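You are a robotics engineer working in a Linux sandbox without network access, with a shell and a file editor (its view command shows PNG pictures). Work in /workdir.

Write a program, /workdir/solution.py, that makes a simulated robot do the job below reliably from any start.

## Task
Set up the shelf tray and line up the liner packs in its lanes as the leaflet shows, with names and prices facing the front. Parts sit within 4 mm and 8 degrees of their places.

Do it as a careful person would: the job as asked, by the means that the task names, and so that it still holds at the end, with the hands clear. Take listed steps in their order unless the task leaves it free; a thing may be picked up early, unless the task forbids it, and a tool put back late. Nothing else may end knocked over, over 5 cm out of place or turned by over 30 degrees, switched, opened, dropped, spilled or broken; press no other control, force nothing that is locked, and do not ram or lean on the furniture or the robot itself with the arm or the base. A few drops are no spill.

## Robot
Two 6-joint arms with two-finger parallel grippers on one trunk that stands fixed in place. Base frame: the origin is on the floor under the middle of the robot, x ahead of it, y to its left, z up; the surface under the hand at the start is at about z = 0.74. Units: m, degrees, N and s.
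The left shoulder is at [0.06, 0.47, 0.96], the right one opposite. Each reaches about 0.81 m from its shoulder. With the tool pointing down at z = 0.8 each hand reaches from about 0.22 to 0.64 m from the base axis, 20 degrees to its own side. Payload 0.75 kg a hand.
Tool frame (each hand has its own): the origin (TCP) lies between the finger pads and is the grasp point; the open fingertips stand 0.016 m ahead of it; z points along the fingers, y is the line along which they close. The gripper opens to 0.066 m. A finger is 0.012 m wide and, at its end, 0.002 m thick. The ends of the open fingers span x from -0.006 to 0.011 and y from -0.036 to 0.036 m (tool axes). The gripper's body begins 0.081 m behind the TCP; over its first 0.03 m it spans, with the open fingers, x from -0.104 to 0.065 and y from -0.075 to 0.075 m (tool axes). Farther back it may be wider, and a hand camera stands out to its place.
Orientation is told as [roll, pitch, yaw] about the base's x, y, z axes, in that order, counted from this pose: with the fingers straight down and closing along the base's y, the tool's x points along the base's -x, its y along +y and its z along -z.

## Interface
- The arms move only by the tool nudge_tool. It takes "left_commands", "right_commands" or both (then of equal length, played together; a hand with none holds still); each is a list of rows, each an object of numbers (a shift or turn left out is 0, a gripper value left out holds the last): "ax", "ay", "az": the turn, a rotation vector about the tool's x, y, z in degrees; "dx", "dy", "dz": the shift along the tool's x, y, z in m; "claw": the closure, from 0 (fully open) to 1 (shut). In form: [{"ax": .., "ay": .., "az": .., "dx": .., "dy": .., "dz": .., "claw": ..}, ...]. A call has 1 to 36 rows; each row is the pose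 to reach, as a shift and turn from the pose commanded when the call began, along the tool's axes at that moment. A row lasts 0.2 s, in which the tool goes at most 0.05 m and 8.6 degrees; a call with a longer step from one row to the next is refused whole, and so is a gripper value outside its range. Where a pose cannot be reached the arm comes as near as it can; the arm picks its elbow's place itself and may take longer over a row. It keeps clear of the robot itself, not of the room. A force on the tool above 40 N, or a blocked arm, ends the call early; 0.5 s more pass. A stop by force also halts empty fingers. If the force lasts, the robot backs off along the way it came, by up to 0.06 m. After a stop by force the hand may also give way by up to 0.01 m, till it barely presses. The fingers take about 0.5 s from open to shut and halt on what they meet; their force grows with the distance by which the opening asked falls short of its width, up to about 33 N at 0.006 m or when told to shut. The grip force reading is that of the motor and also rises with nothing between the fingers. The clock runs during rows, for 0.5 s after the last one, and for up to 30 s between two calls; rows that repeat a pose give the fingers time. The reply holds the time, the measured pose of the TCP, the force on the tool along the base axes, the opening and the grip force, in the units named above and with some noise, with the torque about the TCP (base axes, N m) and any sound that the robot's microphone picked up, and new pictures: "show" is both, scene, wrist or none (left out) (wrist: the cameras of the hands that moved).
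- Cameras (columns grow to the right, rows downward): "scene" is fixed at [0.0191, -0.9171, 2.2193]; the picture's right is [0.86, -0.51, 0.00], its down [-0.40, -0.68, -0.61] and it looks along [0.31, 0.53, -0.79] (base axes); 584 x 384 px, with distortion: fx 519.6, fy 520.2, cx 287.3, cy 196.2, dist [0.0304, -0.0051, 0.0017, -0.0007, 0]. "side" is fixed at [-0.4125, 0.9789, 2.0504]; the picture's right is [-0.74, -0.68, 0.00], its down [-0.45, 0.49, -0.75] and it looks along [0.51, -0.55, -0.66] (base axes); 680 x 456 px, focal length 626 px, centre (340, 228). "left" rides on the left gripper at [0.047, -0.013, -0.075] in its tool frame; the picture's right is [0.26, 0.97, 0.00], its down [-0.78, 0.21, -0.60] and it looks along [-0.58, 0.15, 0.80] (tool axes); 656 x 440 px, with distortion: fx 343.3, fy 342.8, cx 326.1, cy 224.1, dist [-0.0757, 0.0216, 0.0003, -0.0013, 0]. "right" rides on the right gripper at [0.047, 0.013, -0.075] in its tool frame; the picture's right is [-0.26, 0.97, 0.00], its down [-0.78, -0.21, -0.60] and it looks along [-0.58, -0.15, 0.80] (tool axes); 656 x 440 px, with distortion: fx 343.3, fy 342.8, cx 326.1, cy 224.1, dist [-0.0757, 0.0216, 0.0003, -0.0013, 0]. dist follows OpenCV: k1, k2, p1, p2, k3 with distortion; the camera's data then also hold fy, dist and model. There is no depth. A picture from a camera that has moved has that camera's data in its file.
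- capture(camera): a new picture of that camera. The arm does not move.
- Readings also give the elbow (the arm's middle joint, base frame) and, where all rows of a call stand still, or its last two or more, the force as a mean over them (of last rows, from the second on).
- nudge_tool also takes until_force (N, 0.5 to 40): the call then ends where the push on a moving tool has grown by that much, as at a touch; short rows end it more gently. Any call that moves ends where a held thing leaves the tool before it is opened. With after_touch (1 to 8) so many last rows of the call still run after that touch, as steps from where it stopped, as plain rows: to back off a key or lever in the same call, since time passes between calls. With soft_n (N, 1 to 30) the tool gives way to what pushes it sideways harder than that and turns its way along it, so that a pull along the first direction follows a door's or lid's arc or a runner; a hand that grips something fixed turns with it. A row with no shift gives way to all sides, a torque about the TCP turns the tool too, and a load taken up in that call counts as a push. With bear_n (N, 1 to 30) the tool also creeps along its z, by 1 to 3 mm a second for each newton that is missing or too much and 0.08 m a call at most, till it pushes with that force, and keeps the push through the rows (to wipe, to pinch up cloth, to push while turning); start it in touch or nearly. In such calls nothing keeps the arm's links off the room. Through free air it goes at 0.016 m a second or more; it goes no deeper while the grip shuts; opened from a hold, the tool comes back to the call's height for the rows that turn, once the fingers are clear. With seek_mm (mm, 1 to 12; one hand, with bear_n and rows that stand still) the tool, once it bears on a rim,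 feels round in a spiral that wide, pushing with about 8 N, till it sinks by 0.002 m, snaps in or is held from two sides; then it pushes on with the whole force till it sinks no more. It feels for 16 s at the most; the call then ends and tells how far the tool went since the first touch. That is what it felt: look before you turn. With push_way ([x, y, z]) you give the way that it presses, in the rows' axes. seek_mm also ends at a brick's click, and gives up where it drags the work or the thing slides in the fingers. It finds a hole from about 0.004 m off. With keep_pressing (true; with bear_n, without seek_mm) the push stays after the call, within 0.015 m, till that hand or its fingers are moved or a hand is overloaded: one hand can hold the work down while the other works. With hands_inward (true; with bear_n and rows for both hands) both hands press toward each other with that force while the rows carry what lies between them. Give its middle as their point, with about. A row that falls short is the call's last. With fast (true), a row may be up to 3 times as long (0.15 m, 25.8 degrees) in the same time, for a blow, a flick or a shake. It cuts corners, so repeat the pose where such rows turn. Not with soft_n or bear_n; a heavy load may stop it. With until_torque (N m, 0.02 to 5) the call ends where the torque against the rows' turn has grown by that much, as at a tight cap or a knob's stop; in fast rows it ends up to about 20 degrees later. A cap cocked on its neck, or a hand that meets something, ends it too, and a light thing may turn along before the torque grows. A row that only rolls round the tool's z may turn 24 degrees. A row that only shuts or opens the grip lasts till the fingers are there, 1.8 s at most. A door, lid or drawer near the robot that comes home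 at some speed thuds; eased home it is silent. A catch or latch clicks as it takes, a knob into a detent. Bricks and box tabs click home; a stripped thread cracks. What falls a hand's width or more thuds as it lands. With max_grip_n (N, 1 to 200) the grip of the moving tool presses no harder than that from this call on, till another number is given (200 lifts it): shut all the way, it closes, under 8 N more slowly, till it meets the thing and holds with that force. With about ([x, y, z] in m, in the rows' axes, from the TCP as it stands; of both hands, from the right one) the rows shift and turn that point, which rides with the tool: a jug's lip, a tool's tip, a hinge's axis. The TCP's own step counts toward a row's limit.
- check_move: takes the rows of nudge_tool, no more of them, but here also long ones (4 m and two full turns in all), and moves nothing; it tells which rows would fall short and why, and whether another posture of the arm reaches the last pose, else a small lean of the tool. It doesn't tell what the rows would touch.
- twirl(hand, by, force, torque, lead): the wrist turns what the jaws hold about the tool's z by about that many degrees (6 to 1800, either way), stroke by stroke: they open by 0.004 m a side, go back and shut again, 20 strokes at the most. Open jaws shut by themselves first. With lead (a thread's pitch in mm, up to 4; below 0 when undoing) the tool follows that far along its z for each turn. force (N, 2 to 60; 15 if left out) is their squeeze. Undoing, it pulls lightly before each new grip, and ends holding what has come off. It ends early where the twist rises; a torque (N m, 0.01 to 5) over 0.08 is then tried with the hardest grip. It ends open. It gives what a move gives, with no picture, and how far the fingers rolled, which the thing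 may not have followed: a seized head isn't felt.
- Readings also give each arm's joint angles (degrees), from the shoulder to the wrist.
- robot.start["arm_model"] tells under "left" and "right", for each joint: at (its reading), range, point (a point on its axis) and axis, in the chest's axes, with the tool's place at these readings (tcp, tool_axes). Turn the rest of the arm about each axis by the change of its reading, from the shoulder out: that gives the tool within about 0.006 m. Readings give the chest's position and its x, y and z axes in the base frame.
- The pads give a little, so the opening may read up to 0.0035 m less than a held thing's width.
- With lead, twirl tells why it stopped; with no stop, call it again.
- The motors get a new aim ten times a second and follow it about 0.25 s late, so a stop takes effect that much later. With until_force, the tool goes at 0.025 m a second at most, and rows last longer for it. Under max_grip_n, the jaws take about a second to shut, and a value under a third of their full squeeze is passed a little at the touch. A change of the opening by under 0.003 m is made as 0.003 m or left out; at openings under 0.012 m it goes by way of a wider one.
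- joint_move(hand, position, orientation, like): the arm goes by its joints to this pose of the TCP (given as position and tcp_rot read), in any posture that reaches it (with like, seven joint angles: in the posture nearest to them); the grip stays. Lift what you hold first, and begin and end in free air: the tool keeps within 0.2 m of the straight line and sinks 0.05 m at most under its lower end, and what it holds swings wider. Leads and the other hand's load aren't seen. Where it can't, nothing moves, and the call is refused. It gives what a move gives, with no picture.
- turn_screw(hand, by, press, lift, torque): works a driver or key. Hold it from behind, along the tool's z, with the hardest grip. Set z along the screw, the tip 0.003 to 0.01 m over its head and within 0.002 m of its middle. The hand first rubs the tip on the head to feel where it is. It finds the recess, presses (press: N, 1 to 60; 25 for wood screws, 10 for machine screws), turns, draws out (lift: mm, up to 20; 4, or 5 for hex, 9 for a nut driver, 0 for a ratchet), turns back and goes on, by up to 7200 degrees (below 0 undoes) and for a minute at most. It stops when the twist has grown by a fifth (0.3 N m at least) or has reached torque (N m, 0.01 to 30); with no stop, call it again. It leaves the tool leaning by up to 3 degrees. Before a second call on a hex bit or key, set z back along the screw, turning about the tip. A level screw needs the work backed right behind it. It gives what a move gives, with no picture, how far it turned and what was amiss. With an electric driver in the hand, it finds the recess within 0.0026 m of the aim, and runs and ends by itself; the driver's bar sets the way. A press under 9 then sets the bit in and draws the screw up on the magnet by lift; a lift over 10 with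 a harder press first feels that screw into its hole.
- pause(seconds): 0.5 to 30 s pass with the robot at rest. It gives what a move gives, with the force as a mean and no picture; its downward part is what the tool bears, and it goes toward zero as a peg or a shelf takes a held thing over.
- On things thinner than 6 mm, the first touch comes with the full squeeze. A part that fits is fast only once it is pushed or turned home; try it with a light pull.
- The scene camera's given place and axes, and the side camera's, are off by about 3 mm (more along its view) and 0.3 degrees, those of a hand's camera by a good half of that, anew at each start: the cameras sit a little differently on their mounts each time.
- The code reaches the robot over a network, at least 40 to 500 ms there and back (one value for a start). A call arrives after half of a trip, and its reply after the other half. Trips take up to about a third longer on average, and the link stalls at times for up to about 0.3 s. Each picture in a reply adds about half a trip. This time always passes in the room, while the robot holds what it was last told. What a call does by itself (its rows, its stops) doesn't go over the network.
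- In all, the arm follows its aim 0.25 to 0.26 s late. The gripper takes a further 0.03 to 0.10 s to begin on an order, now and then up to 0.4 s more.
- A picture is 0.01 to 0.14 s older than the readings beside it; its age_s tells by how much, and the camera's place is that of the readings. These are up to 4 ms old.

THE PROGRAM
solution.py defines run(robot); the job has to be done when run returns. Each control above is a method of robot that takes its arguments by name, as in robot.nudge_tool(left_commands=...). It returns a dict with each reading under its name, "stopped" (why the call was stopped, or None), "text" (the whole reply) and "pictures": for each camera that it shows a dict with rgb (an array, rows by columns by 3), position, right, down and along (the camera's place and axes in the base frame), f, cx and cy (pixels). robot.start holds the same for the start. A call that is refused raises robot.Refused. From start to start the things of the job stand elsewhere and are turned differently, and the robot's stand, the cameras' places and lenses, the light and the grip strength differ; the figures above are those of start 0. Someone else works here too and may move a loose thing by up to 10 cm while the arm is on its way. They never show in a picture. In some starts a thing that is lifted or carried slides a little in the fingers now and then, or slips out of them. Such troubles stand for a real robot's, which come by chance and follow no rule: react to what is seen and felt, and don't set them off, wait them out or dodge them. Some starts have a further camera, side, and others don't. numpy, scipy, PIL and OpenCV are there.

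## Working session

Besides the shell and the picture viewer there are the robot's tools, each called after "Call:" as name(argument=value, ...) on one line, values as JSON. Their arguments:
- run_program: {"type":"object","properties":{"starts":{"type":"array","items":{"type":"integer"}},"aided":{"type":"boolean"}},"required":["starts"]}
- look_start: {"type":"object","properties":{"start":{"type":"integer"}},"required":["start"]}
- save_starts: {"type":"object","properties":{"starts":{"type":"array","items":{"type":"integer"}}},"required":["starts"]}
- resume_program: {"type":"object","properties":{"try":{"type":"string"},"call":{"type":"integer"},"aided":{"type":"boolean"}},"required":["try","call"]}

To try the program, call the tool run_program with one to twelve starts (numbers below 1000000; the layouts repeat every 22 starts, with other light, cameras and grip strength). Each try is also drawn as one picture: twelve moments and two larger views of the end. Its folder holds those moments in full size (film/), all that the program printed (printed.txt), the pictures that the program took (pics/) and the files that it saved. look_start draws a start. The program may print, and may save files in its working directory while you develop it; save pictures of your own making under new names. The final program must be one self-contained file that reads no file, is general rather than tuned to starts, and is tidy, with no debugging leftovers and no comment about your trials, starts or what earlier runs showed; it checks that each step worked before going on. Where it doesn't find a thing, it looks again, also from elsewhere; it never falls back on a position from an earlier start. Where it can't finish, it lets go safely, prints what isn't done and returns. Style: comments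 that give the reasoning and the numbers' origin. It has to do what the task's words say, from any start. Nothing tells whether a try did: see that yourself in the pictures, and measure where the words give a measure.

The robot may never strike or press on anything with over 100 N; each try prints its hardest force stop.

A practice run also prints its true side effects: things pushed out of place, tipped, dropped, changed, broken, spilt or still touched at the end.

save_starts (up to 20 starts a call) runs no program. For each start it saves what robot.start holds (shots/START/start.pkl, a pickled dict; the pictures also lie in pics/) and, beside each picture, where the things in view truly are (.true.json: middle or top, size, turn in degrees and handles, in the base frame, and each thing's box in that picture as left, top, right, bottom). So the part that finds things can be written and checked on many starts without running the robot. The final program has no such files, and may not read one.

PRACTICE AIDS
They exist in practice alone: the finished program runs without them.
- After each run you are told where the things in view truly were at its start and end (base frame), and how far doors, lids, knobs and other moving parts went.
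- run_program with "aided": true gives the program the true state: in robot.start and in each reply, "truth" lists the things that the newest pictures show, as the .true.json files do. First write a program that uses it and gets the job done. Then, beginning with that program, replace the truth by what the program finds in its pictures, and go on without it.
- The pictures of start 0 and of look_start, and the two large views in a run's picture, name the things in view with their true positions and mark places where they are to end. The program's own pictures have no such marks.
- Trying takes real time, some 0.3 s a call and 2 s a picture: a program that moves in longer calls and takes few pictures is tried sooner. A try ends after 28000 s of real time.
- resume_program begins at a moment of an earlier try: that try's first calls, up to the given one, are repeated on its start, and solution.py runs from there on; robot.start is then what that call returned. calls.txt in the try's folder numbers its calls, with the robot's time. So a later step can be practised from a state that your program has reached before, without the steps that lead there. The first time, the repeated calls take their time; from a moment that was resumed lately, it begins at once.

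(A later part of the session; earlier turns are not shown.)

```bash
cd /workdir && sed -n 520,900p src/g_job.py
```

```text
        """Slides the tray to a pose with the hand at one of these tool poses (tray frame), watched by the other."""
        start = self.tray.T
        arm, handle = next(((arm, G) for arm, G in self.easiest(handles, start, goal)
                            if clearance(arm.hand(start @ G, 0.03)[2:], self.things(), 4 * MM) >= 4 * MM), (None, None))
        if arm is None:
            raise Stuck("the tray is out of reach")
        G = handle
        self.park(arm.other)
        arm.open(24 * MM if squeeze else OPEN)
        self.travel(arm, arm.joints(shift(z=LIFT) @ start @ G))
        swept = arm.limbs(arm.joints(start @ G)) + arm.limbs(arm.joints(goal @ G))
        self.check_tray(arm.other, swept)
        beside = self.tray.T @ shift(0 if squeeze else -8 * MM) @ G
        arm.settle(shift(z=0.02) @ beside, TIP[None], 1 * MM)
        if arm.settle(beside, TIP[None], 1.5 * MM, pace=8 * MM):
            if squeeze:
                arm.shut(FIRM)
            # The pushing hand can't take back an overshoot, so it covers ever less of what is left, with a look between.
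            # The last leg is still 13 mm: over a few millimetres the tray sticks until the soft arm lets it jump.
            for short in (0, 0) if squeeze else (0.06, 0.028, 0.013, 0, 0, 0):
                left = difference(self.tray.T, goal)
                if np.linalg.norm(left[:2]) > 4 * MM if squeeze else left[0] > short + 2.5 * MM:
                    if not self.drag(arm, goal @ shift(-short), G):
                        break
                    self.check_tray(arm.other, swept, again=True)
                    G = inv(self.tray.T) @ arm.tool.T
                    G[2, 3] = handle[2, 3]
            # Take the strain out of the arm before letting go.
            arm.drag = np.zeros(6)
            arm.send([arm.q - play(arm.side, arm.q)[0]] * 2)
        if squeeze:
            arm.open(24 * MM)
        else:
            arm.line(shift(-5 * MM) @ arm.tool.T)
        arm.line(shift(z=LIFT) @ arm.tool.T)
        self.check_tray(arm.other, swept, again=True)

    def drag(self, arm, goal, G):
        """Leads the tray with the tool at G in it. Its friction holds the soft joints back, which is made up for."""
        start, way = self.tray.T, difference(self.tray.T, goal)
        legs = int(np.linalg.norm(way[:3]) / 0.025) + 1
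        for share in np.arange(1, legs + 1) / legs:
            aim = start @ step(way * share) @ G
            if not arm.line(aim, pace=8 * MM, learn=False):
                break
            aim[2, 3] += np.clip(arm.tool.T[2, 3] - aim[2, 3], -3 * MM, 3 * MM)      # else the fingers bear on the mat
            arm.drag += np.clip(0.7 * (arm.q - arm.joints(aim)), -1.5, 1.5)
        T = arm.tool.T @ inv(G)
        self.tray.T = flat(*T[:2, 3], MAT_TOP, yaw_of(T))
        return not arm.stop

    def check_tray(self, arm, keep_off=(), again=False):
        """Measures the tray from up to three viewpoints; again, first from where the camera is."""
        eyes = []
        for k in range(-again, 3):
            view = arm.view() if k < 0 else self.look(arm, self.tray_points(), 0.27, lambda s: 3 * (1 + s[:, 2]),
                                                      avoid=eyes, keep_off=keep_off)
            if self.see_tray(view, arm):
                return
            eyes.append(view.eye())
        raise Stuck("the tray isn't to be seen")

    def pull_tray(self):
        """No hand reaches the back slot where the tray stands, so it is drawn nearer by the middle divider's rails."""
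        goal = self.home @ shift(-PULL)
        handles = np.array([grip((-0.1, 0, 9 * MM), tilt, 0, flip) for tilt in (-16, -22, -28) for flip in (0, 180)])
        for _ in range(3):
            if np.abs(difference(goal, self.tray.T) / (0.008, 0.012, 1, 1, 1, 5 * DEG)).max() < 1:
                return
            self.drag_tray(goal, handles, squeeze=True)
        raise Stuck("the tray doesn't come nearer")

    def push_tray(self):
        """Both open fingertips against the front rails push the tray back to where it stood, without turning it."""
        handles = np.array([grip((-0.149, 0, 8 * MM), tilt, 0, flip) for tilt in (-4, -8, -12, -16) for flip in (0, 180)])
        for near in (4, 4, 4, 10, 25):      # mm; the parts' places go with the tray, so near is good enough
            if difference(self.home, self.tray.T)[0] > -near * MM:
                return
            self.drag_tray(self.home, handles, squeeze=False)
        raise Stuck("the tray doesn't go back")

    # ------------------------------------------------------------ moving a part

    def grasp(self, arm, part, G):
        """Closes the fingers on a part. Returns whether it is between them; if not, the hand is up again."""
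        self.park(arm.other)
        if arm.claw:
            arm.open(OPEN)
        # Someone may have moved it meanwhile. From over the grip, the camera sees a pack well but a plate edge on.
        upright_pack = part.is_pack and not part.rest()
        if upright_pack:
            self.travel(arm, arm.joints(shift(z=LIFT) @ part.world() @ G))
        if not (upright_pack and self.measure(arm.view(), arm, part) or self.check(arm, part)):
            return False
        T, span = part.world() @ G, part.span(G)
        self.travel(arm, arm.joints(shift(z=LIFT) @ T))
        gaps = np.linspace(OPEN, span + 3 * MM, 4) if part.is_pack else (24 * MM, 14 * MM, 8 * MM)
        gap = next((gap for gap in gaps if not self.blockers(arm.hand(T, gap), part, part.world(), 1.5 * MM)), gaps[-1])
        arm.open(gap)
        top = apply(part.world(), part.shape.corners)[:, 2].max()
        there = arm.settle(shift(z=top + 10 * MM - apply(T, TIP)[2]) @ T, TIP[None], np.clip((gap - span) / 4, 1 * MM, 2 * MM))
        if there and upright_pack and T[2, 0] > -0.35:       # unless the camera's view is grazing
            there = self.measure(arm.view(), arm, part) and np.linalg.norm(difference(T, part.world() @ G)[:3]) < 5 * MM
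        there = there and arm.settle(T, TIP[None], 1.5 * MM, pace=8 * MM)
        held = inv(arm.tool.T) @ part.world()
        if there:
            arm.shut(GENTLE if part.is_pack else FIRM)
        if not (there and arm.grips(span)):
            arm.open(gap)
            arm.rise()
            if part.rest() or there and part.is_pack:       # it is gone, or lies otherwise than it seemed
                self.forget(part)
            return False
        # The fingers turn the part's faces square to them and centre it, but tip a pack by only a fifth of their lean.
        face = np.abs(G[:3, 1]).argmax()
        normal = unit(G[face, :3] * (0.8, 1, 0.8))
        held = shift(*TIP) @ pose(turn(np.cross(held[:3, face], normal), 1 / DEG)) @ shift(*-TIP) @ held
        held[1, 3] += (TIP - apply(held, part.height / 2 * Z)) @ normal / normal[1]
        arm.origin = part.world()
        part.T, part.parent, part.shape, arm.held = held, arm.tool, SHAPES[part.kind, False], part
        return True

    def put(self, arm, part, goal):
        """Sets the held part down at a pose in the tray or on the mat, and lets go."""
        base, watcher = self.base_under(goal), arm.other
        goal = Frame(inv(base.world()) @ goal, base)

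        def tool(height, aside=(0, 0)):
            return shift(z=height) @ goal.world() @ shift(*aside) @ inv(part.T)

        def watched(views):
            """The other hand's camera measures the tray, and a held plate against it."""
            return any(self.see_tray(view, watcher) and self.measure(view, watcher, part) for view in views)

        # Pressing carries the soft arm outward. That helps a plate over its slot's near edge but jams it on the far one.
        inward = 1.2 * MM * unit(apply(inv(goal.world()), arm.shoulder)[:2]) * (not part.is_pack)
        low, aside = arm.limbs(arm.joints(tool(0)))[:7], inward
        for attempt in range(6):
            if not (attempt and arm.command_known):     # after a stop by force, the approach begins anew
                self.travel(arm, arm.joints(tool(LIFT)))
            if arm.held is None or self.dropped(arm):
                return
            if part.is_pack:
                view = arm.view()
                if base is self.tray and not self.see_tray(view, arm) and attempt:
                    self.check_tray(watcher, low)
                self.measure(view, arm, part)
                arm.settle(tool(0.07), part.ends(), 1.5 * MM)
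            else:
                arm.line(tool(0.035))
                watched(self.views_of(watcher, part, low))
            unpressed = part.T
            if arm.command_known:
                arm.settle(tool(0.017, aside), part.ends(), 0.7 * MM, pace=8 * MM)
            if arm.command_known:
                arm.line(tool(-PRESS.get(part.kind, 4 * MM), aside), pace=4 * MM, learn=False)
            if self.dropped(arm):
                return
            if not part.is_pack:
                watched([watcher.view()])
            # On a rail a plate would stand 12 mm high, and beside one 6 mm to the side.
            miss = arm.miss(tool(0), part.ends())
            across = miss @ goal.world()[:3, 1] * (not part.is_pack)
            # A pack that stops a little high time and again has slid down in the fingers.
            high = 16 * MM if part.is_pack and attempt > 1 else 7 * MM
            if np.abs(miss[:, 2]).max() < high and np.abs(across).max() < 3 * MM:
                return self.release(arm, part, goal.world())
            if not part.is_pack:        # the next aim is away from the end that stayed high and from the side it slid to
                away = np.clip([(miss[1, 2] - miss[0, 2]) / 12, across.mean() / 3], -0.7 * MM, 0.7 * MM)
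                aside = np.clip(aside - away, -2 * MM, 2 * MM)
            arm.line(tool(LIFT if part.is_pack else 0.03))
            part.T = unpressed      # pressing also bends the wrist, which looks like a turn in the fingers
        raise Stuck(f"the {part.kind} doesn't go down")

    def release(self, arm, part, T):
        """Lets go of a part that should now stand at T, and looks where it does."""
        arm.open(arm.gap + RELEASE.get(part.kind, 4 * MM))
        arm.held = None
        part.put(T, self.tray if self.base_under(T) is self.tray else None)
        arm.line(shift(z=0.024) @ arm.tool.T, pace=5 * MM, learn=False)
        arm.line(shift(z=LIFT - 0.024) @ arm.tool.T)
        arm.rise()
        if part.is_pack:
            self.check(arm, part)
            return
        place = next((p for p in self.places if p.part is part), None)
        self.check(arm.other, part, [arm.other.view()], place)
        # A divider has rails only at its ends. One end up on a rail and toward the camera can look as if it were in.
        if part.kind == "divider" and place and place.filled():
            self.park(arm.other)
            self.check(arm, part, place=place)

    def push(self, place, arm, G):
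        """Pushes a pack back into its place with both fingertips, which also square it."""
        part, back = place.part, shift(*-7 * MM * place.world()[:3, 1])
        touch = part.world() @ G
        self.park(arm.other)
        # A push can't be taken back. The first one stops well short and tells exactly where the fingers meet the pack.
        for short in (3 * MM, 0, 0):
            if place.offset(part)[1] > -short - SNUG:
                continue
            aim = place.world() @ shift(place.offset(part)[0], CREEP - short)
            arm.open(SPREAD)
            self.travel(arm, arm.joints(shift(z=LIFT) @ back @ touch))
            arm.line(shift(z=0.04) @ back @ touch)
            if arm.settle(back @ touch, TIP[None], 1.5 * MM, pace=8 * MM):
                arm.line(touch, pace=4 * MM)
                arm.line(aim @ inv(part.world()) @ touch, pace=3 * MM)
                touch = arm.tool.T
                part.put(aim, self.tray)
                arm.line(back @ touch)
            arm.line(shift(z=LIFT) @ arm.tool.T)
            if not self.check(arm, part):
                return

    def slide(self, part, goal, arm, G):
        """Shifts a pack in the tray by some millimetres, held by its top only: a deeper finger has no room."""
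        way, goal = inv(part.world()) @ goal, Frame(inv(self.tray.T) @ goal, self.tray)
        if self.grasp(arm, part, G):
            # The way to go was measured against the tray; where it starts, the hand's own camera tells best.
            aim = goal.world().copy()
            if np.linalg.norm(difference(aim, arm.origin @ way)[:2]) < 5 * MM:
                aim[:2, 3] = (arm.origin @ way)[:2, 3]
            arm.settle(shift(z=1 * MM) @ aim @ inv(part.T), part.ends(), 0.7 * MM, pace=4 * MM)
            self.release(arm, part, part.world())

    def coax(self, part, goal, arm, G):
        """Drags a hemmed-in pack by pressing on its top with about 8 N. It follows the fingers only roughly."""
        self.park(arm.other)
        arm.open(SPREAD)
        self.travel(arm, arm.joints(shift(z=0.03) @ part.world() @ G))
        if arm.settle(shift(z=8 * MM) @ part.world() @ G, TIP[None], 1.5 * MM, pace=8 * MM):
            over = arm.tool.T
            # Pressing carries the soft arm outward, and the pack with it, by 2.5 mm.
            way = difference(over, goal @ shift(y=-2.5 * MM) @ inv(part.world()) @ over)
            # One path down, across and up, since a new one would start from the reading and so ease the pressure.
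            moves = [(0, 5), (0, 12), (0, 16), (0, 16), (0.25, 16), (0.5, 16), (0.75, 16), (1, 16), (1, 16), (1, 13), (1, 10), (1, 0)]
            arm.follow(np.array([arm.joints(shift(z=-down * MM) @ over @ step(way * share)) for share, down in moves]), learn=False)
            part.put(part.world() @ step(difference(part.world(), goal) / 2), self.tray)
        arm.rise()
        self.check(arm, part)

    def line_up(self, place):
        """Brings a pack the last millimetres: sideways in the fingers where they have room, then back by pushing."""
        def way_to(goal, tools, gap, room, approach=np.eye(4)):
            T = part.world()
            return next(((arm, G) for arm, G in self.easiest(tools, T, goal)
                         if not self.blockers(arm.hand(T @ approach @ G, gap), part, T, room)), None)

        for enough in (1.8, 2.2, 2.6, 3):       # mm aside; less is asked each time, as every touch is also a risk
            if place.filled(enough + 0.4) or not place.nearly_filled():
                return
            part = place.part
            aside, behind = place.offset(part)[:2]
            pusher = way_to(place.world(), pushers(part), SPREAD, 1.5 * MM, shift(y=-7 * MM))
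            goal = place.world() @ place.entry if pusher else place.world()
            if pusher and abs(aside) < enough * MM and behind < -SNUG:
                self.push(place, *pusher)
            elif holder := way_to(goal, grips(part, shallow=True)[0], part.thickness + 3 * MM, -1.5 * MM):
                self.slide(part, goal, *holder)
            elif dragger := way_to(goal, draggers(part), SPREAD, 0, shift(z=-3 * MM)):
                self.coax(part, goal, *dragger)
            for arm in self.arms:       # another try had better be in another pose
                arm.whim += 0.2

    def carry(self, part, arm, G, goal):
        """Picks a part up and sets it down at a pose."""
        goal = inv(self.tray.T) @ goal
        if self.grasp(arm, part, G):
            arm.line(shift(z=0.02) @ arm.tool.T, pace=6 * MM, learn=False)      # slowly out of the stand
            if not self.dropped(arm):
                arm.line(shift(z=LIFT - 0.02) @ arm.tool.T)
            if not self.dropped(arm):
                self.put(arm, part, self.tray.T @ goal)
        else:
            for arm in self.arms:       # the next grip had better be another one
                arm.whim += 0.7

    def free_hands(self):
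        """After a step that failed: sets down what is held, if need be right below, and lifts the hands."""
        for arm in self.arms:
            if arm.held and not self.dropped(arm):
                try:
                    self.put(arm, arm.held, arm.origin)
                except (Stuck, self.robot.Refused):
                    if arm.held:
                        arm.line(shift(z=MAT_TOP - arm.held.world()[2, 3]) @ arm.tool.T, pace=5 * MM, learn=False)
                        arm.open(min(arm.gap + 10 * MM, OPEN))
                        self.forget(arm.held)
            arm.rise()

    def insist(self, action, *arguments):
        """Does a step; if it gets stuck, frees the hands and tries it twice more, in other poses."""
        for whim in (0, 1.5, 4):
            for arm in self.arms:
                arm.whim = whim
            try:
                return action(*arguments)
            except (Stuck, self.robot.Refused) as error:
                trouble = error
                self.free_hands()
        raise trouble

    def fill(self, place):
        """Brings a part to its place and sees that it sits there."""
        for _ in range(10):
            if place.filled():
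                return
            if not self.searched:
                self.survey()
            if not place.nearly_filled():
                self.carry(*self.next_leg(place))
            if place.nearly_filled():
                self.line_up(place)
                if place.filled(6):     # a near miss doesn't hold up the rest; the next look over comes back to it
                    return
        if not place.filled():
            raise Stuck(f"the {place.kind} doesn't come to sit in its place")

    def complete(self, places):
        """Fills places in their order, then looks them over, since a hand may have brushed what was in before."""
        for _ in range(4):
            for place in places:
                self.insist(self.fill, place)
            self.insist(self.inspect, places)
            if all(place.filled() for place in places):
                return

    def inspect(self, places):
        """Measures the parts anew, but for the back plate and the dividers, which the packs hide and hem in."""
        arm = self.arms[bool(self.tray.T[1, 3] < 0)]
        self.park(arm.other)
        self.check_tray(arm)
        for place in places:
            if place.part and place.kind not in ("back plate", "divider"):
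                self.check(arm, place.part, place=place)

    def prepare(self):
        self.locate_tray()
        self.home = self.tray.T
        self.mat.put(self.tray.T @ shift(2 * MM))
        for arm in self.arms:
            self.insist(self.calibrate, arm)
        self.insist(self.survey)

    def assemble(self):
        self.prepare()
        self.insist(self.pull_tray)
        self.complete(self.places[:-3])
        # Going back shifts a pack by up to 1 mm and takes the rear ones out of reach, so a loose fit is mended first.
        loose = [place for place in self.places if place.nearly_filled() and not place.filled(2.7)]
        for place in loose:
            self.insist(self.line_up, place)
        if loose:
            self.complete(self.places[:-3])
        self.insist(self.push_tray)     # by its front rails, while these are still empty
        self.complete(self.places)


def run(robot):
    job = Job(robot)
    try:
        job.assemble()
    except (Stuck, robot.Refused) as trouble:
        print(f"Not finished: {trouble}.")
    try:
        job.free_hands()
        for arm in job.arms:
            job.park(arm)
    except (Stuck, robot.Refused) as trouble:
        print(f"The hands aren't back at rest: {trouble}.")
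    open_places = [place.kind for place in job.places if not place.filled()]
    print(f"Not in place: {', '.join(open_places)}." if open_places else "All parts are in their places.")
```

```bash
cd /workdir && cat src/d_fit.py && sed -n 1,110p src/c_models.py
```

```text
# ---------------------------------------------------------------- fitting shapes to pictures

def camera_pose(picture):
    axes = np.array([picture["right"], picture["down"], picture["along"]], float).T
    return pose(Rotation.from_matrix(axes).as_matrix(), picture["position"])


class View:
    """A picture with its lens and the frame of its camera."""

    def __init__(self, picture, frame=None):
        self.frame = frame or Frame(camera_pose(picture))
        self.f = np.array([picture["f"], picture.get("fy", picture["f"])], float)
        self.centre = np.array([picture["cx"], picture["cy"]], float)
        self.dist = np.array(picture.get("dist", np.zeros(5)), float)
        self.rgb = cv2.GaussianBlur(np.asarray(picture["rgb"], np.float32), (0, 0), 0.7)
        self.free = np.ones(self.rgb.shape[:2], bool)

    def eye(self):
        return self.frame.world()[:3, 3]

    def pixels(self, local):
        depth = np.maximum(local[..., 2], 1e-3)
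        x, y = local[..., 0] / depth, local[..., 1] / depth
        k1, k2, p1, p2, k3 = self.dist
        r2 = np.minimum(x * x + y * y, 2)       # the lens polynomial only holds inside the picture
        radial = 1 + r2 * (k1 + r2 * (k2 + r2 * k3))
        u = x * radial + 2 * p1 * x * y + p2 * (r2 + 2 * x * x)
        v = y * radial + 2 * p2 * x * y + p1 * (r2 + 2 * y * y)
        return np.stack([u, v], -1) * self.f + self.centre

    def project(self, points):
        return self.pixels(apply(inv(self.frame.world()), points))

    def rays(self, uv):
        K = np.array([[self.f[0], 0, self.centre[0]], [0, self.f[1], self.centre[1]], [0, 0, 1]])
        xy = cv2.undistortPoints(np.asarray(uv, float).reshape(-1, 1, 2), K, self.dist).reshape(-1, 2)
        return np.c_[xy, np.ones(len(xy))] @ self.frame.world()[:3, :3].T

    def shows(self, uv, margin=3):
        h, w = self.free.shape
        u, v = uv[..., 0], uv[..., 1]
        inside = (u > margin) & (u < w - 1 - margin) & (v > margin) & (v < h - 1 - margin)
        return inside & self.free[np.clip(v, 0, h - 1).astype(int), np.clip(u, 0, w - 1).astype(int)]

    def sees(self, points, things):
        """Which of the points are in the picture and not behind one of the things."""
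        return self.shows(self.project(points)) & (cast(things, self.eye(), points - self.eye())[0] > 0.99)

    def colours(self, things, pitch):
        """The colour that the things give to every pitch-th pixel, or -1."""
        h, w = self.free.shape
        grid = np.stack(np.meshgrid(np.arange(pitch // 2, w, pitch), np.arange(pitch // 2, h, pitch)), -1)
        return cast(things, self.eye(), self.rays(grid))[1].reshape(grid.shape[:2])

    def hide(self, things, margin=6):
        """Leaves the pixels of these things out of all measurements."""
        hit = (self.colours(things, 4) >= 0).astype(np.uint8)
        hit = cv2.resize(hit, self.free.shape[::-1], interpolation=cv2.INTER_NEAREST)
        self.free &= cv2.dilate(hit, np.ones((2 * margin + 1,) * 2)) == 0


def sample(image, uv):
    uv = uv.astype(np.float32)
    return cv2.remap(image, uv[..., 0], uv[..., 1], cv2.INTER_LINEAR, borderMode=cv2.BORDER_REPLICATE)


def evolve(score, first, later, rounds):
    """A random search for the best of six standard normal numbers; score(candidates, round) rates many at once."""
    random = np.random.default_rng(0)
    candidates = random.normal(size=(first, 6))
    candidates[0] = 0
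    for k in range(rounds):
        best = candidates[np.argsort(0.5 * (candidates ** 2).sum(1) - score(candidates, k))[:30]]
        # New candidates lie round the best ones, scattered as these differ among themselves.
        a, b, c = (best[random.integers(n, size=later)] for n in (15, 30, 30))
        candidates = np.r_[best, a + 0.5 * (b - c) + random.normal(size=a.shape) * 0.1 * 0.78 ** k]
    return best[0]


class Outline:
    """Points on the visible outlines of some things, with the change of colour expected across them."""

    def __init__(self, view, things, scene):
        self.view, self.things = view, things
        found = [self.silhouette(i) for i in range(len(things))]
        self.thing, self.local, along, outward, own = (np.concatenate(column) for column in zip(*found))
        if not len(own):
            return
        points = self.points()
        uv = view.project(points)
        tangent = view.project(points + 1e-4 * along) - uv
        normal = unit(tangent[:, ::-1] * (1, -1) + 1e-12)
        normal *= np.sign(((view.project(points + 1e-4 * outward) - uv) * normal).sum(1))[:, None]
        depth = apply(inv(view.frame.world()), points)[:, 2]
        # One ray just inside the outline tells that it is visible, two outside what lies behind it.
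        rays = view.rays(np.concatenate([uv + k * normal for k in (-0.3, 1.0, 2.5)]))
        distance, colour = (a.reshape(3, -1) for a in cast(scene, view.eye(), rays))
        keep = ((colour[0] == own) & (np.abs(distance[0] - depth) < 0.01 + 0.03 * depth) & (colour[1] >= 0)
                & (colour[1] == colour[2]) & (distance[1] > depth - 0.006) & CONTRAST[own, colour[1]].any(1))
        self.thing, self.local, self.normal = self.thing[keep], self.local[keep], normal[keep]
        self.contrast = CONTRAST[own, colour[1]][keep]

    def silhouette(self, i, spacing=4):
        shape, T = self.things[i].shape, self.things[i].world()
        to_camera = inv(self.view.frame.world()) @ T
        sight = inv(to_camera)[:3, 3] - shape.a
        edges = np.nonzero(((sight * shape.n1).sum(1) > 0) != ((sight * shape.n2).sum(1) > 0))[0]
        run = shape.b - shape.a
        counts = (np.linalg.norm(run[edges], axis=1) / (0.7 * MM)).astype(int) + 1
        e, n = np.repeat(edges, counts), np.repeat(counts, counts)
        along = (np.arange(len(e)) - np.repeat(np.cumsum(counts) - counts, counts) + 0.5) / n
        local = shape.a[e] + along[:, None] * run[e]
        seen = apply(to_camera, local)
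        uv = self.view.pixels(seen)
        length = np.linalg.norm(self.view.pixels(apply(to_camera, local + run[e] / n[:, None])) - uv, axis=1)
        length = np.minimum(length, spacing) * (self.view.shows(uv) & (seen[:, 2] > 0.02))
        pick = np.nonzero(np.diff(np.cumsum(length) // spacing, prepend=0))[0]
        e = e[pick]
        return (np.full(len(e), i), local[pick], unit(run[e]) @ T[:3, :3].T,
                (shape.n1[e] + shape.n2[e]) @ T[:3, :3].T, shape.colour[shape.solid[e]])

    def points(self):
        T = np.array([thing.world() for thing in self.things])[self.thing]
        return np.einsum("nij,nj->ni", T[:, :3, :3], self.local) + T[:, :3, 3]

    def linearise(self, frame):
        """The points' pixels, and their change (n, 2, 6) with a small step of a frame."""
        points, T = self.points(), frame.world()
        uv = self.view.project(points)
        by_shift = np.stack([(self.view.project(points + 1e-6 * e) - uv) / 1e-6 for e in np.eye(3)], -1)
        by_turn = np.cross((points - T[:3, 3])[:, None], by_shift)
        sign = -1 if self.view.frame.within(frame) and not self.things[0].within(frame) else 1
        return uv, sign * np.concatenate([by_shift @ T[:3, :3], by_turn @ T[:3, :3]], -1)

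    def measure(self, reach):
        """Finds the edge that goes with each point, up to reach pixels off, and how clear it is (0 to 1)."""
        uv = self.view.project(self.points())
        offsets = np.arange(-reach - 1, reach + 1.01, 0.5)
        line = uv[:, None] + offsets[:, None] * self.normal[:, None]
        rgb, way = sample(self.view.rgb, line), unit(self.contrast)[:, None]
        # The ratio of colours picks the edge in any light; their difference places it without bias.
        ratio = (np.log((rgb[:, 4:] + 10) / (rgb[:, :-4] + 10)) * way).sum(2) * self.view.shows(line[:, 2:-2], 1)
        slope = ((rgb[:, 4:] - rgb[:, :-4]) / (rgb[:, -1:] + 10) * way).sum(2)
        offsets, rows = offsets[2:-2], np.arange(len(uv))
        j = (ratio * np.exp(-0.5 * (offsets / reach) ** 2)).argmax(1)
        for _ in range(2):
            j = np.clip(j, 1, len(offsets) - 2)
            j = j - 1 + np.argmax([slope[rows, j + k] for k in (-1, 0, 1)], 0)
        peak = (j > 0) & (j < len(offsets) - 1)
        j = np.clip(j, 1, len(offsets) - 2)
        a, b, c = (slope[rows, j + k] for k in (-1, 0, 1))
        offset = offsets[j] + 0.5 * np.clip(0.5 * (a - c) / np.minimum(a - 2 * b + c, -1e-8), -1, 1)
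        self.edge = uv + offset[:, None] * self.normal
        strength = ratio[rows, j] / np.linalg.norm(self.contrast, axis=1)
        self.clarity = np.clip(4 * strength, 0, 1) * peak * (ratio[rows, j] > 0.05)

    def misfit(self):
        return ((self.view.project(self.points()) - self.edge) * self.normal).sum(1)


class Fit:
    """Moves a frame, within its prior covariance, so that the things' outlines lie on the picture's edges.

    The frame is that of the things or of the camera. It is put back unless the fit is good: share is the part
    of the outline that lies on an edge, count the number of such points.
    """

    def __init__(self, view, things, scene, frame, prior, least=0.6):
        self.view, self.frame, self.start = view, frame, frame.T
        self.root, self.covariance = np.linalg.cholesky(prior), prior
        self.share = self.count = 0
        slack = 1.75 if COLOUR_NAMES.index("black") in things[0].shape.colour else 1     # glossy black edges wander
        for reach in (None, 5, 3.5, 2.5, 2):
            if reach in (None, 5, 2.5):
                self.outline = Outline(view, things, scene)
            if len(self.outline.thing) < 10:
                break
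            self.refine(reach * slack) if reach else self.search()
        else:
            on_edge = (np.abs(self.outline.misfit()) < 1.2 * slack) & (self.outline.clarity > 0.3)
            self.share, self.count = on_edge.mean(), on_edge.sum()
        self.moved = difference(self.start, frame.T)
        self.good = self.share >= least and self.count >= (12 if things[0].shape.half.max() < 0.03 else 20)     # tickets are small
        if not self.good:
            frame.T = self.start

    def search(self):
        """Scores random poses from the whole prior, on ever sharper pictures."""
        uv, J = self.outline.linearise(self.frame)
        k = np.unique(np.linspace(0, len(uv) - 1, 250).astype(int))
        uv, J, contrast, normal = uv[k], J[k] @ self.root, self.outline.contrast[k], self.outline.normal[k]
        way = contrast / (contrast ** 2).sum(1)[:, None]
        weights = np.c_[way * normal[:, :1], way * normal[:, 1:]].astype(np.float32)
        scatter = np.sqrt(6 * np.mean(J ** 2))
        logs, (h, w) = np.log(self.view.rgb + 10), self.view.free.shape

        def score(candidates, k):
            blur = max(min(scatter / 4, 6) * 0.78 ** k, 1.3)
            image = cv2.GaussianBlur(logs, (0, 0), blur)
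            gradient = np.dstack([cv2.Sobel(image, -1, 1, 0), cv2.Sobel(image, -1, 0, 1)]) * self.view.free[..., None]
            gradient[[0, -1]] = gradient[:, [0, -1]] = 0
            u = np.clip(uv[:, 0] + candidates @ J[:, 0].T + 0.5, 0, w - 1).astype(int)
            v = np.clip(uv[:, 1] + candidates @ J[:, 1].T + 0.5, 0, h - 1).astype(int)
            # Sobel's gain is 8; a blurred edge of the expected contrast has the slope 0.4 / blur.
            match = np.einsum("pnc,nc->pn", gradient[v, u], weights) * (blur / 3.2)
            return np.clip(match, -0.15, 0.6).sum(1)

        if scatter > 1.5:
            self.frame.T = self.start @ step(self.root @ evolve(score, 3000 if scatter > 10 else 800, 600, 8))

    def refine(self, reach):
        outline = self.outline
        outline.measure(reach)
        for _ in range(4):
            uv, J = outline.linearise(self.frame)
            J, r = np.einsum("ni,nik->nk", outline.normal, J) @ self.root, ((uv - outline.edge) * outline.normal).sum(1)
            # Neighbouring points err alike, so each counts as if it were half the reach off.
            w = outline.clarity / (1 + (r / (0.3 * reach)) ** 2) ** 2 / (0.5 * reach) ** 2
            left = np.linalg.inv(np.eye(6) + J.T @ (J * w[:, None]))
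            slope = np.linalg.solve(self.root, difference(self.start, self.frame.T)) + J.T @ (w * r)
            self.frame.T = self.frame.T @ step(-self.root @ left @ slope)
        self.covariance = self.root @ left @ self.root.T


def fit_print(view, pack, scene, prior, least_seen=0.6):
    """Moves a pack so that the print on its top matches the picture. Returns the correlation, or 0 if poor."""
    root, start, others = np.linalg.cholesky(prior), pack.world(), [t for t in scene if t is not pack]
    to_camera = inv(view.frame.world()) @ start
    pixels_per_mm = view.f[0] * MM / np.linalg.norm(apply(to_camera, pack.height * Z))

    def matcher(blur, pitch, at, channel, waves_only=False):
        points, rgb = (a.reshape(-1, 3) for a in pack_print(pack.kind, blur, pitch))
        seen = view.sees(apply(start @ step(root @ at), points), others)
        if seen.mean() < least_seen * (0.5 if waves_only else 1):
            return None
        points, expected = points[seen], channel(rgb[seen])
        image = channel(cv2.GaussianBlur(view.rgb, (0, 0), 0.8 * blur * pixels_per_mm))
        # Light falls unevenly on the dome: plain slopes are taken out of both picture and print.
        across = points[:, 1:2] == np.unique(points[:, 1]) if waves_only else np.c_[np.ones(len(points)), points[:, 1]]
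        slopes = np.linalg.qr(np.c_[across, points[:, 0]])[0]
        # Behind the waves nothing is printed lighter than the film, so what is lighter there is a highlight.
        lettered = points[:, 1] > -9 * MM
        film = lettered & (expected >= np.median(expected[lettered]))
        expected = unit(expected - slopes @ (slopes.T @ expected))

        def compare(candidates):
            x = candidates @ root.T
            moved = points @ Rotation.from_rotvec(x[:, 3:]).as_matrix().transpose(0, 2, 1) + x[:, None, :3]
            values = sample(image, view.pixels(apply(to_camera, moved))).astype(float)
            values[:, lettered] = np.minimum(values[:, lettered], np.median(values[:, film], 1, keepdims=True))
            return unit(values - values @ slopes @ slopes.T + 1e-9), expected
        return compare

    # Hue tells the print from other edges; green, which is sharper, then places it.
    by_hue = matcher(2.0, 3.0, np.zeros(6), lambda rgb: -tint(pack.kind, rgb))
    if not by_hue:
        return 0
    found = evolve(lambda candidates, _: 200 * np.dot(*by_hue(candidates)), 800, 200, 8)
    by_green = matcher(1.2, 1.5, found, lambda rgb: rgb[..., 1])
    if not by_green:
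        return 0

    def residuals(candidates):
        values, expected = by_green(candidates)
        return np.c_[30 * (values - expected * (values @ expected)[:, None]), 0.25 * candidates]

    def slopes(z):
        return (residuals(z + 0.03 * np.eye(6)) - residuals(z - 0.03 * np.eye(6))).T / 0.06

    # The loss discounts highlights on the film.
    found = least_squares(lambda z: residuals(z[None])[0], found, slopes, loss="soft_l1", f_scale=0.3, max_nfev=15).x
    # A straight coloured edge can match the stripes of the print, but not what varies along them.
    by_waves = matcher(1.2, 1.5, found, lambda rgb: -tint(pack.kind, rgb), waves_only=True)
    if not by_waves:
        return 0
    hue, green, waves = (np.dot(*compare(found[None]))[0] for compare in (by_hue, by_green, by_waves))
    if hue + green < 1.24 or waves < 0.35:
        return 0
    pack.put(start @ step(root @ found), pack.parent)
    return (hue + green + waves) / 3


# ---------------------------------------------------------------- the kit (mm, measured in close-up pictures)

MAT_TOP = 0.748                 # m; the mat is 8 mm thick and lies on the table
FLOOR, RAIL_TOP = 5.5, 17.6     # above the tray's underside
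BACK_X, FENCE_X, TICKET_X = 137.9, -122.0, -136.8       # the cross slots, from the tray's middle
LANE = 88.4                     # from divider to divider
PACK_X = (97.0, 37.8, -21.4, -80.6)                     # four packs spread evenly over a lane, as drawn
KINDS = {                       # length, thickness, height, colour
    "back plate": (192, 3, 70, "black"), "divider": (245, 3, 42, "teal"), "fence": (192, 3, 38, "yellow"),
    "plain ticket": (56, 3, 36, "plain"), "rose ticket": (56, 3, 36, "rose"),
    "plain pack": (73, 51, 59, "film"), "rose pack": (73, 51, 59, "film"),
}


def part_shape(kind, standing):
    """A part's solids; on the mat, the blocks of its stand and their shade hide a plate's lowest 10 mm."""
    length, thickness, height, colour = KINDS[kind]
    x, y = np.array([-0.5, 0.5]) * length, np.array([-0.5, 0.5]) * thickness
    solids = [(box(x, y, (0, height)), colour)]
    if colour in ("teal", "yellow"):        # the lower edge is bevelled
        solids = [(np.r_[box(x, y / 5, (0,)), box(x, y, (5, height))], colour)]
    if colour == "black":       # its glossy top edge shows light or dark, so the outline is put halfway across it
        solids = [(np.r_[box(x, y, (0, height - 5)), box(x, (0,), (height,))], colour)]
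    if colour == "plain":       # only its top edge and its printed face are lighter than the mat
        solids = [(box(x, y, (0, height)), "shade"), (box(x * 1.001, y * 1.01, (height, height + 0.1)), "white"),
                  (box(x * 1.001, (y[0] - 0.1, y[0]), (0, height - 0.1)), colour)]
    if standing and colour != "film":
        solids.append((box(x * 1.005, y * 1.2, (0, 10)), "film"))
    return Shape(solids)


SHAPES = {(kind, standing): part_shape(kind, standing) for kind in KINDS for standing in (False, True)}


# The ways in which a pack can rest: upright, on its back, on its front, upside down and on either end.
RESTS = [turn(X, 0), turn(X, -90), turn(X, 90), turn(X, 180), turn(Y, 90), turn(Y, -90)]


class Part(Frame):
    """A plate, ticket or pack. Origin: the middle of its underside; x runs along it; any print faces -y."""

    def __init__(self, kind, T, standing=True):
        super().__init__(T, None, SHAPES[kind, standing])
        self.kind, self.is_pack = kind, kind.endswith("pack")
        self.length, self.thickness, self.height = self.size = np.array(KINDS[kind][:3]) * MM

    def ends(self):
        """The ends of its underside, in its parent's frame."""
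        return apply(self.T, box((-0.5, 0.5), (0,), (0,)) * self.length / MM)

    def middle(self):
        return apply(self.world(), self.height / 2 * Z)

    def rest(self):
        """Which of the RESTS it is nearest to."""
        return int(np.argmax([R[2] @ self.world()[2, :3] for R in RESTS]))

    def resting(self, T, rest):
        """Its pose when it rests in one of these ways with its middle over the level pose T."""
        return T @ pose(RESTS[rest], np.abs(RESTS[rest][2]) @ self.size / 2 * Z) @ shift(z=-self.height / 2)

    def yaw(self):
        return yaw_of(self.world()[:3, :3] @ RESTS[self.rest()].T)

    def level(self, z):
        """Sets it squarely on ground at that height, so that the errors of one fit after another don't add up."""
        self.put(self.resting(flat(*self.middle()[:2], z, self.yaw()), self.rest()), self.parent)

    def span(self, G):
        """Its size between the fingers of a tool at G; if these lean, one tip and the other's pad meet it."""
        square = np.abs(G[:3, 1])
        return self.size[square.argmax()] + self.is_pack * 12 * MM * np.sqrt(max(1 - square.max() ** 2, 0))


def tray_shape():
    def rail(x, y, bevel, bevel_height):
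        inner = [(a + bevel, b - bevel) for a, b in (sorted(x), sorted(y))]
        return np.r_[box(x, y, (FLOOR, RAIL_TOP - bevel_height)), box(*inner, (RAIL_TOP,))], "rail"

    def slot_floor(x, y):
        return box(x, y, (FLOOR, FLOOR + 0.5)), "rail"

    solids = [(box((-145.7, 145.3), (-102, 102), (FLOOR - 0.1, FLOOR)), "white"),
              (box((-145.68, 145.28), (-101.98, 101.98), (0, FLOOR - 0.2)), "shade")]
    for x, y, half in ((BACK_X, 0, 97.5), (FENCE_X, 0, 97.5), (TICKET_X, LANE / 2, 29.3), (TICKET_X, -LANE / 2, 29.3)):
        solids.append(slot_floor((x - 4, x + (10 if y else 4)), (y - half, y + half)))
        for s in (-1, 1):
            solids.append(rail((x + 2 * s, x + 5.85 * s), (y - half, y + half), 1.6, 2.5))
            solids.append(rail((x - 5.9, x + 5.9), (y + half * s, y + (half + 3.85) * s), 1.6, 2.5))
    for y, x in itertools.product((-LANE, 0, LANE), ((-116, -84.7), (100.5, 132))):
        solids.append(slot_floor(x, (y - 2, y + 2)))
        solids += [rail(x, (y + 1.8 * s, y + 4.75 * s), 1.3, 3.2) for s in (-1, 1)]
    return Shape(solids)


def mat_shape():
    """The mat, the table round it and the leaflet that leans behind it; origin in the middle of its top."""
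    return Shape([(box((-169.7, 169.7), (-430, 430), (-0.1, 0)), "mat"),
                  (box((-169.68, 169.68), (-429.98, 429.98), (-8, -0.2)), "rim"),
                  (box((169.7, 182), (-430, 430), (-8, -7)), "shade"),
                  (box((-340, 300), (-900, 600), (-40, -8)), "table"),
                  (np.r_[box((178, 183), (-205, 205), (-8,)), box((258, 263), (-205, 205), (265,))], "leaflet")], 1.0)


PRINTS = {                      # the film, the light wave, the dark wave and lettering
    "plain pack": ((205, 220, 235), (125, 170, 215), (25, 75, 150)),
    "rose pack": ((230, 100, 150), (232, 175, 205), (125, 25, 65)),
}
```

```bash
cd /workdir && cat dev/off.py && cat dev/t102.py && cat dev/t103.py && cat dev/t101.py && sed -n 1,70p src/b_shape.py
```

```text
# offline helper: exec src + harness
exec(open('/workdir/dev/vz.py').read())
exec(open('/workdir/dev/harness.py').read())
def load(run): return pickle.load(open(f'/workdir/runs/{run}/log.pkl','rb'))
def thaw(r): return Logged.thaw(None,r)
def calibrated(run):
    """A job after locate_tray and calibration, replayed."""
    r=Logged(None,run,10**6); DEV['robot']=r; DEV['quiet']=10**6
    job=Job(r); c=pickle.load(open('/workdir/dev/cal009.pkl' if run=='009_start0' else f'/workdir/runs/{run}/cal.pkl','rb'))
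    job.tray.T=job.home=c[2]; job.mat.put(job.tray.T@shift(2*MM))
    for a,x in zip(job.arms,c): a.errors,a.doubt,a.mount=x
    return job,r
def views(job,log,a,b):
    for k in range(a,min(b,len(log))):
        n,kw,r=log[k]
        for arm in job.arms:
            if arm.name+'_position' in r: arm.read(r)
        if n=='capture' and kw['camera'] in('left','right'):
            arm=job.arms[kw['camera']=='right']; p=thaw(r)['pictures'][arm.name]
            arm.read_pose(shift(*-arm.camera_shift)@camera_pose(p)@inv(camera_mount(arm.side)))
            yield k,arm,arm.view(p)
def true_plates(job):
    T=job.home
    L=[('divider',38,-160,0),('divider',38,-210,0),('divider',38,-260,0),('back plate',38,-313.5,0),('fence',38,-370,0),('rose ticket',-132,-200,-90),('plain ticket',-132,-310,-90)]
    return [Part(k,T@flat(x*MM,y*MM,0,a)) for k,x,y,a in L]
def commands(log):
    """(k, side, command rows in joints, q before, q after, reply)"""
    at={};q={}
    def rd(r,h,s): return solve(s,pose(Rotation.from_euler("xyz", r[h + "_tcp_rot"], degrees=True).as_matrix() @ DOWN,r[h+'_position']))
    for k,(n,kw,r) in enumerate(log):
        for h,s in (('left',1),('right',-1)):
            if h+'_position' not in r: continue
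            new=rd(r,h,s)
            if n=='joint_move' and kw['hand']==h:
                at[h]=pose(Rotation.from_euler("xyz", kw['orientation'], degrees=True).as_matrix() @ DOWN,kw['position'])
            if n=='nudge_tool' and h+'_commands' in kw:
                Ts=[at[h]@step(np.array([row.get(c,0) for c in ("dx", "dy", "dz", "ax", "ay", "az")])*(1,1,1,DEG,DEG,DEG)) for row in kw[h+'_commands']]
                yield k,s,np.array([solve(s,at[h])]+[solve(s,T) for T in Ts]),q[h],new,r
                at[h]=Ts[-1] if not r['stopped'] else chain(s,new)[2]
            q[h]=new
def jac(s,q):
    T=chain(s,q)[2];J=[]
    for e in np.eye(6):
        U=chain(s,q+1e-4*e)[2];J.append(np.r_[U[:3,3]-T[:3,3],rotvec(U[:3,:3]@T[:3,:3].T)]/(1e-4*DEG))
    return np.array(J).T
def plot(x,y,c=None,title='',W=400,H=300):
    im=np.full((H,W,3),255,'uint8');x=np.asarray(x,float);y=np.asarray(y,float)
    if not len(x): return im
    lo=np.array([x.min(),y.min()]);hi=np.array([x.max(),y.max()])+1e-9
    P=lambda a,b:(int(30+(a-lo[0])/(hi[0]-lo[0])*(W-40)),int(H-20-(b-lo[1])/(hi[1]-lo[1])*(H-45)))
    cv2.line(im,P(lo[0],0),P(hi[0],0),(200,200,200));cv2.line(im,P(0,lo[1]),P(0,hi[1]),(200,200,200))
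    pal=[(255,0,0),(0,0,255),(0,160,0),(0,160,255),(200,0,200),(0,0,0)]
    for i in range(len(x)): cv2.circle(im,P(x[i],y[i]),2,pal[int(c[i])%6 if c is not None else 0],-1)
    cv2.putText(im,f'x {lo[0]:.2f}..{hi[0]:.2f}  y {lo[1]:.2f}..{hi[1]:.2f}',(30,H-4),0,.45,(0,0,0));cv2.putText(im,title,(60,14),0,.5,(0,0,0))
    return im
def torques(s,q,r):
    h='left' if s>0 else 'right'; J=jac(s,q); T=chain(s,q)[2]
    Jw=J[:3]+np.cross(J[3:].T,-HAND*T[:3,2]).T
    return np.r_[(Jw.T@r[h+'_force'])[:3],(J[3:].T@r[h+'_torque'])[3:]]
def at(run,n,state=None):
    """job restored from a checkpoint, arms at their readings of call n; returns job, log"""
    r=Logged(None,run,0); DEV['robot']=r; DEV['quiet']=10**6
    job=restore(r,run,state or n); log=load(run)
    return job,log
def view_at(job,log,n):
    k=max(k for k in range(n) if 'left_position' in log[k][2]); job.arms[0].read(log[k][2])
    return next(views(job,log,n,n+1))[1:]
def meas(run): return pickle.load(open(f'/workdir/runs/{run}/meas.pkl','rb'))
def rebuild(log,m):
    """(job, arm, view, part) just before a logged measurement"""
    r=Logged.__new__(Logged); r.robot=None; r.log=log[:m['call']+1]; r.old=[]; r.Refused=Exception; r.start=r.last=thaw(log[0][2]); DEV['robot']=r; DEV['quiet']=10**6
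    job=Job(r); d=m['before']
    for a,s in zip(job.arms,d['arms']): a.__dict__.update(s); a.tool.T=a.pose_at(a.q)
    job.tray.T,job.home=d['tray'],d['home']; job.mat.put(d['mat'])
    for kind,T,tag,standing in d['parts']:
        p=Part(kind,T,standing); p.parent=job.tray if tag=='tray' else None if tag is None else job.arms[tag].tool; job.parts.append(p)
        if tag in (0,1): job.arms[tag].held=p
    for p,k in zip(job.places,d['places']): p.part=None if k is None else job.parts[k]
    arm=job.arms[m['arm']]; k=max(k for k in range(m['call']+1) if log[k][0]=='capture' and log[k][1]['camera']==arm.name)
    job.truth=log[k][2]['truth']
    return job,arm,arm.view(thaw(log[k][2])['pictures'][arm.name]),None if m['part'] is None else job.parts[m['part']]
def true_of(job,part):
    c=apply(part.world(),part.height/2*Z); T=[t for t in job.truth if part.kind.split()[-1] in t['name']]
    return min(T,key=lambda t:np.linalg.norm(t['centre']-c)) if T else None
def true_tray(job): return next((t for t in job.truth if 'tray' in t['name']),None)
exec(open('/workdir/dev/off.py').read())
_m=Outline.measure
def m2(self,reach):
    _m(self,reach)
    uv=self.view.project(self.points()); line=uv[:,None]+np.array([-1.5,1.5])[:,None]*self.normal[:,None]
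    rgb=sample(self.view.rgb,line)
    self.strength=(np.log((rgb[:,1]+10)/(rgb[:,0]+10))*self.contrast).sum(1)/(self.contrast**2).sum(1)
Outline.measure=m2
ims=[]
for run,calls in (('037_start22',(830,836)),('037_start40',(826,836)),('037_start43',(761,765)),('040_start50',(720,724,730)),('040_start45',(818,)),('040_start48',(706,891)),('041_start63',(663,677,690,696,774,776,778,782)),('041_start57',(719,730,879)),('040_start45',(890,))):
    log=load(run)
    for m in meas(run):
        if m['part'] is None and m['call'] in calls:
            job,arm,view,part=rebuild(log,m); out=[]; t0=next(t for n,kw,r in log for t in r.get('truth',[]) if 'tray' in t['name']); tt=true_tray(job)
            true=(tt['centre'][0]-t0['centre'][0])/MM if tt else 0
            for dx in (-6,-3,0,3,6,9):
                T=m['tray'].copy(); T[0,3]=job.home[0,3]+(true+dx)*MM; job.tray.T=T
                f=Fit(view,[job.tray],job.scene(arm),job.tray,spread((1,1,.4),(.1,.1,.3)),.0)
                o=f.outline; o.measure(2)
                uv,J=o.linearise(job.tray); w=np.abs((o.normal*J[:,:,0]).sum(1))/np.linalg.norm(J[:,:,0],axis=1)>.5
                out.append(f'{(job.tray.T[0,3]-job.home[0,3])/MM-true:5.1f}:{f.share:.2f}/{np.clip(o.strength,-.15,.6)[w].mean():.2f}/{w.sum():<3d}')
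            print(run[-10:],m['call'],arm.name[0],'got %4.1f'%((m['tray'][0,3]-job.home[0,3])/MM-true),' '.join(out))
# t103 run:call ... draws the tray fit
exec(open('/workdir/dev/off.py').read())
sys.path.insert(0,'/workdir'); from mont import mont
ims=[];L=[]
for a in sys.argv[1:]:
    run,call=a.split(':'); log=load(run)
    m=next(m for m in meas(run) if m['part'] is None and m['call']==int(call))
    job,arm,view,part=rebuild(log,m); job.tray.T=m['tray']
    f=Fit(view,[job.tray],job.scene(arm),job.tray,spread((1,1,.4),(.1,.1,.3)),.0); o=f.outline
    im=cv2.resize((255*(np.clip(view.rgb,0,255)/255.)**0.7).astype('uint8'),None,fx=3,fy=3,interpolation=cv2.INTER_CUBIC)
    mis=o.misfit(); uv=view.project(o.points())
    for i,p in enumerate(uv): cv2.circle(im,tuple(np.round((p*3+1)*16).astype(int)),24,(0,255,0) if abs(mis[i])<1.2 and o.clarity[i]>.3 else (255,0,0),-1,cv2.LINE_AA,4)
    c=(view.project(apply(job.tray.T,np.array([[-.13,0,.01]])))[0]*3).astype(int); x=np.clip(c[0]-450,0,im.shape[1]-900); y=np.clip(c[1]-300,0,im.shape[0]-600)
    ims.append(im[y:y+600,x:x+900]); L.append(f'{a} {f.share:.2f}')
mont(ims,'/workdir/v/a.png',2,1.0,L)
exec(open('/workdir/dev/off.py').read())
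import sys,glob,os,collections
D=collections.defaultdict(list)
for pre in sys.argv[1:]:
  for d in sorted(glob.glob(f'/workdir/runs/{pre}_start*')):
    run=os.path.basename(d); M=meas(run); log=load(run)
    for m in M:
        if m['part'] is None or not m['ok']: continue
        b=m['before']; kind,T,tag,_=b['parts'][m['part']]; npl=sum(p is not None for p in b['places'])
        k=max(k for k in range(m['call']+1) if log[k][0]=='capture'); truth=log[k][2]['truth']
        tt=next((t for t in truth if 'tray' in t['name']),None)
        if not tt or tag is None: continue
        c=apply(inv(m['tray'])@m['T'],KINDS[kind][2]*MM/2*Z); TT=inv(flat(*tt['centre'][:2],MAT_TOP,tt['yaw']+90))
        L=[apply(TT,np.array(t['centre'])) for t in truth if kind.split()[-1] in t['name']]
        if not L: continue
        e=min((c-l for l in L),key=np.linalg.norm)/MM
        if np.linalg.norm(e)>15: continue
        a=b['arms'][m['arm']]; eye=apply(true_pose(1-2*m['arm'],a['q'],a['errors']),a['mount'][:3,3]); s=unit(apply(m['T'],.02*Z)-eye)
        held=tag in(0,1)
        if kind.endswith('pack'): key=('pack',m['by'],'full' if npl>=13 else 'held' if held else 'filling')
        else: key=(kind.split()[-1],'held' if held else 'in','front' if s[0]>0 else 'behind') if kind!='divider' else (kind,held)
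        D[key].append((e,run,m['call']))
for k in sorted(D,key=str):
    A=np.array([v[0] for v in D[k]]); w=np.argsort(-np.abs(A[:,0]))[:3]
    print(k,len(A),'mean',A.mean(0),'sd',A.std(0),'|x|>2: %d'%(np.abs(A[:,0])>2).sum(),[(D[k][i][1][:3]+D[k][i][1][9:],D[k][i][2],round(float(A[i,0]),1)) for i in w])


# ---------------------------------------------------------------- shapes

# Colours as the hands' cameras show them. Only ratios are used, so light and colour cast drop out.
COLOURS = {
    "white": (185, 195, 205), "shade": (115, 122, 132), "rail": (68, 75, 85), "mat": (105, 115, 130),
    "rim": (105, 85, 55), "table": (150, 132, 100), "leaflet": (160, 160, 150), "robot": (28, 28, 30),
    "teal": (32, 70, 78), "yellow": (90, 78, 30), "rose": (120, 58, 82), "black": (33, 37, 45),
    "plain": (142, 146, 152), "film": (150, 150, 150),
}
COLOUR_NAMES = list(COLOURS)
LOG_COLOURS = np.log(np.array(list(COLOURS.values()), float) + 10)


def contrast(own, behind):
    """The change of log colour across an outline; zero where it doesn't show reliably."""
    change = LOG_COLOURS[COLOUR_NAMES.index(behind)] - LOG_COLOURS[COLOUR_NAMES.index(own)]
    if own in ("rim", "shade", "film"):                         # side faces and packs: their look varies
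        return 0 * change
    if behind == "film" and own not in ("teal", "yellow", "black") or {own, behind} == {"white", "plain"}:
        return 0 * change
    if own in ("rail", "mat"):                                  # lit bevels are as grey as the mat
        return change * (behind in {"rail": ["white"], "mat": ["rim", "table"]}[own])
    if {own, behind} & {"teal", "yellow", "rose"}:              # glossy: light or dark by the angle, but of one hue
        change = change - change.mean()
    return change * (np.linalg.norm(change) > 0.3)


CONTRAST = np.array([[contrast(own, behind) for behind in COLOURS] for own in COLOURS])


def box(x, y, z):
    """Corners of a box from its ranges in mm."""
    return np.array(list(itertools.product(x, y, z)), float) * MM


class Shape:
    """Convex solids, each given by its corners and a colour name."""

    def __init__(self, solids, spacing=8 * MM):
        planes, edges = [], []
        for k, (points, _) in enumerate(solids):
            hull = ConvexHull(points)
            planes.append(np.unique(np.round(hull.equations, 7) + 0.0, axis=0))
            for i, neighbours in enumerate(hull.neighbors):
                for corner, j in enumerate(neighbours):
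                    n1, n2 = hull.equations[[i, j], :3]
                    if j > i and n1 @ n2 < 1 - 1e-8:
                        a, b = points[np.delete(hull.simplices[i], corner)]
                        edges.append((a, b, n1, n2, k))
        most = max(map(len, planes))
        self.planes = np.array([np.resize(p, (most, 4)) for p in planes], np.float32)
        self.low = np.array([p.min(0) for p, _ in solids], np.float32)
        self.high = np.array([p.max(0) for p, _ in solids], np.float32)
        self.colour = np.array([COLOUR_NAMES.index(c) for _, c in solids])
        self.a, self.b, self.n1, self.n2, self.solid = map(np.array, zip(*edges))
        self.corners = np.concatenate([p for p, _ in solids])
        self.samples = np.concatenate([np.linspace(a, b, int(np.linalg.norm(b - a) / spacing) + 2)
                                       for a, b in zip(self.a, self.b)])
        self.middle = (self.low.min(0) + self.high.max(0)) / 2
        self.half = self.high.max(0) - self.middle

    def cast(self, origin, rays):
        """Distance along each ray to the first solid hit, and that solid's colour."""
        origin, rays = origin.astype(np.float32), rays.astype(np.float32) + 1e-12
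        distance, colour = np.full(len(rays), np.inf), np.full(len(rays), -1)
        near, far = 0, np.inf
        for i in range(3):
            t0 = (self.low[:, i] - origin[i]) / rays[:, i, None]
```

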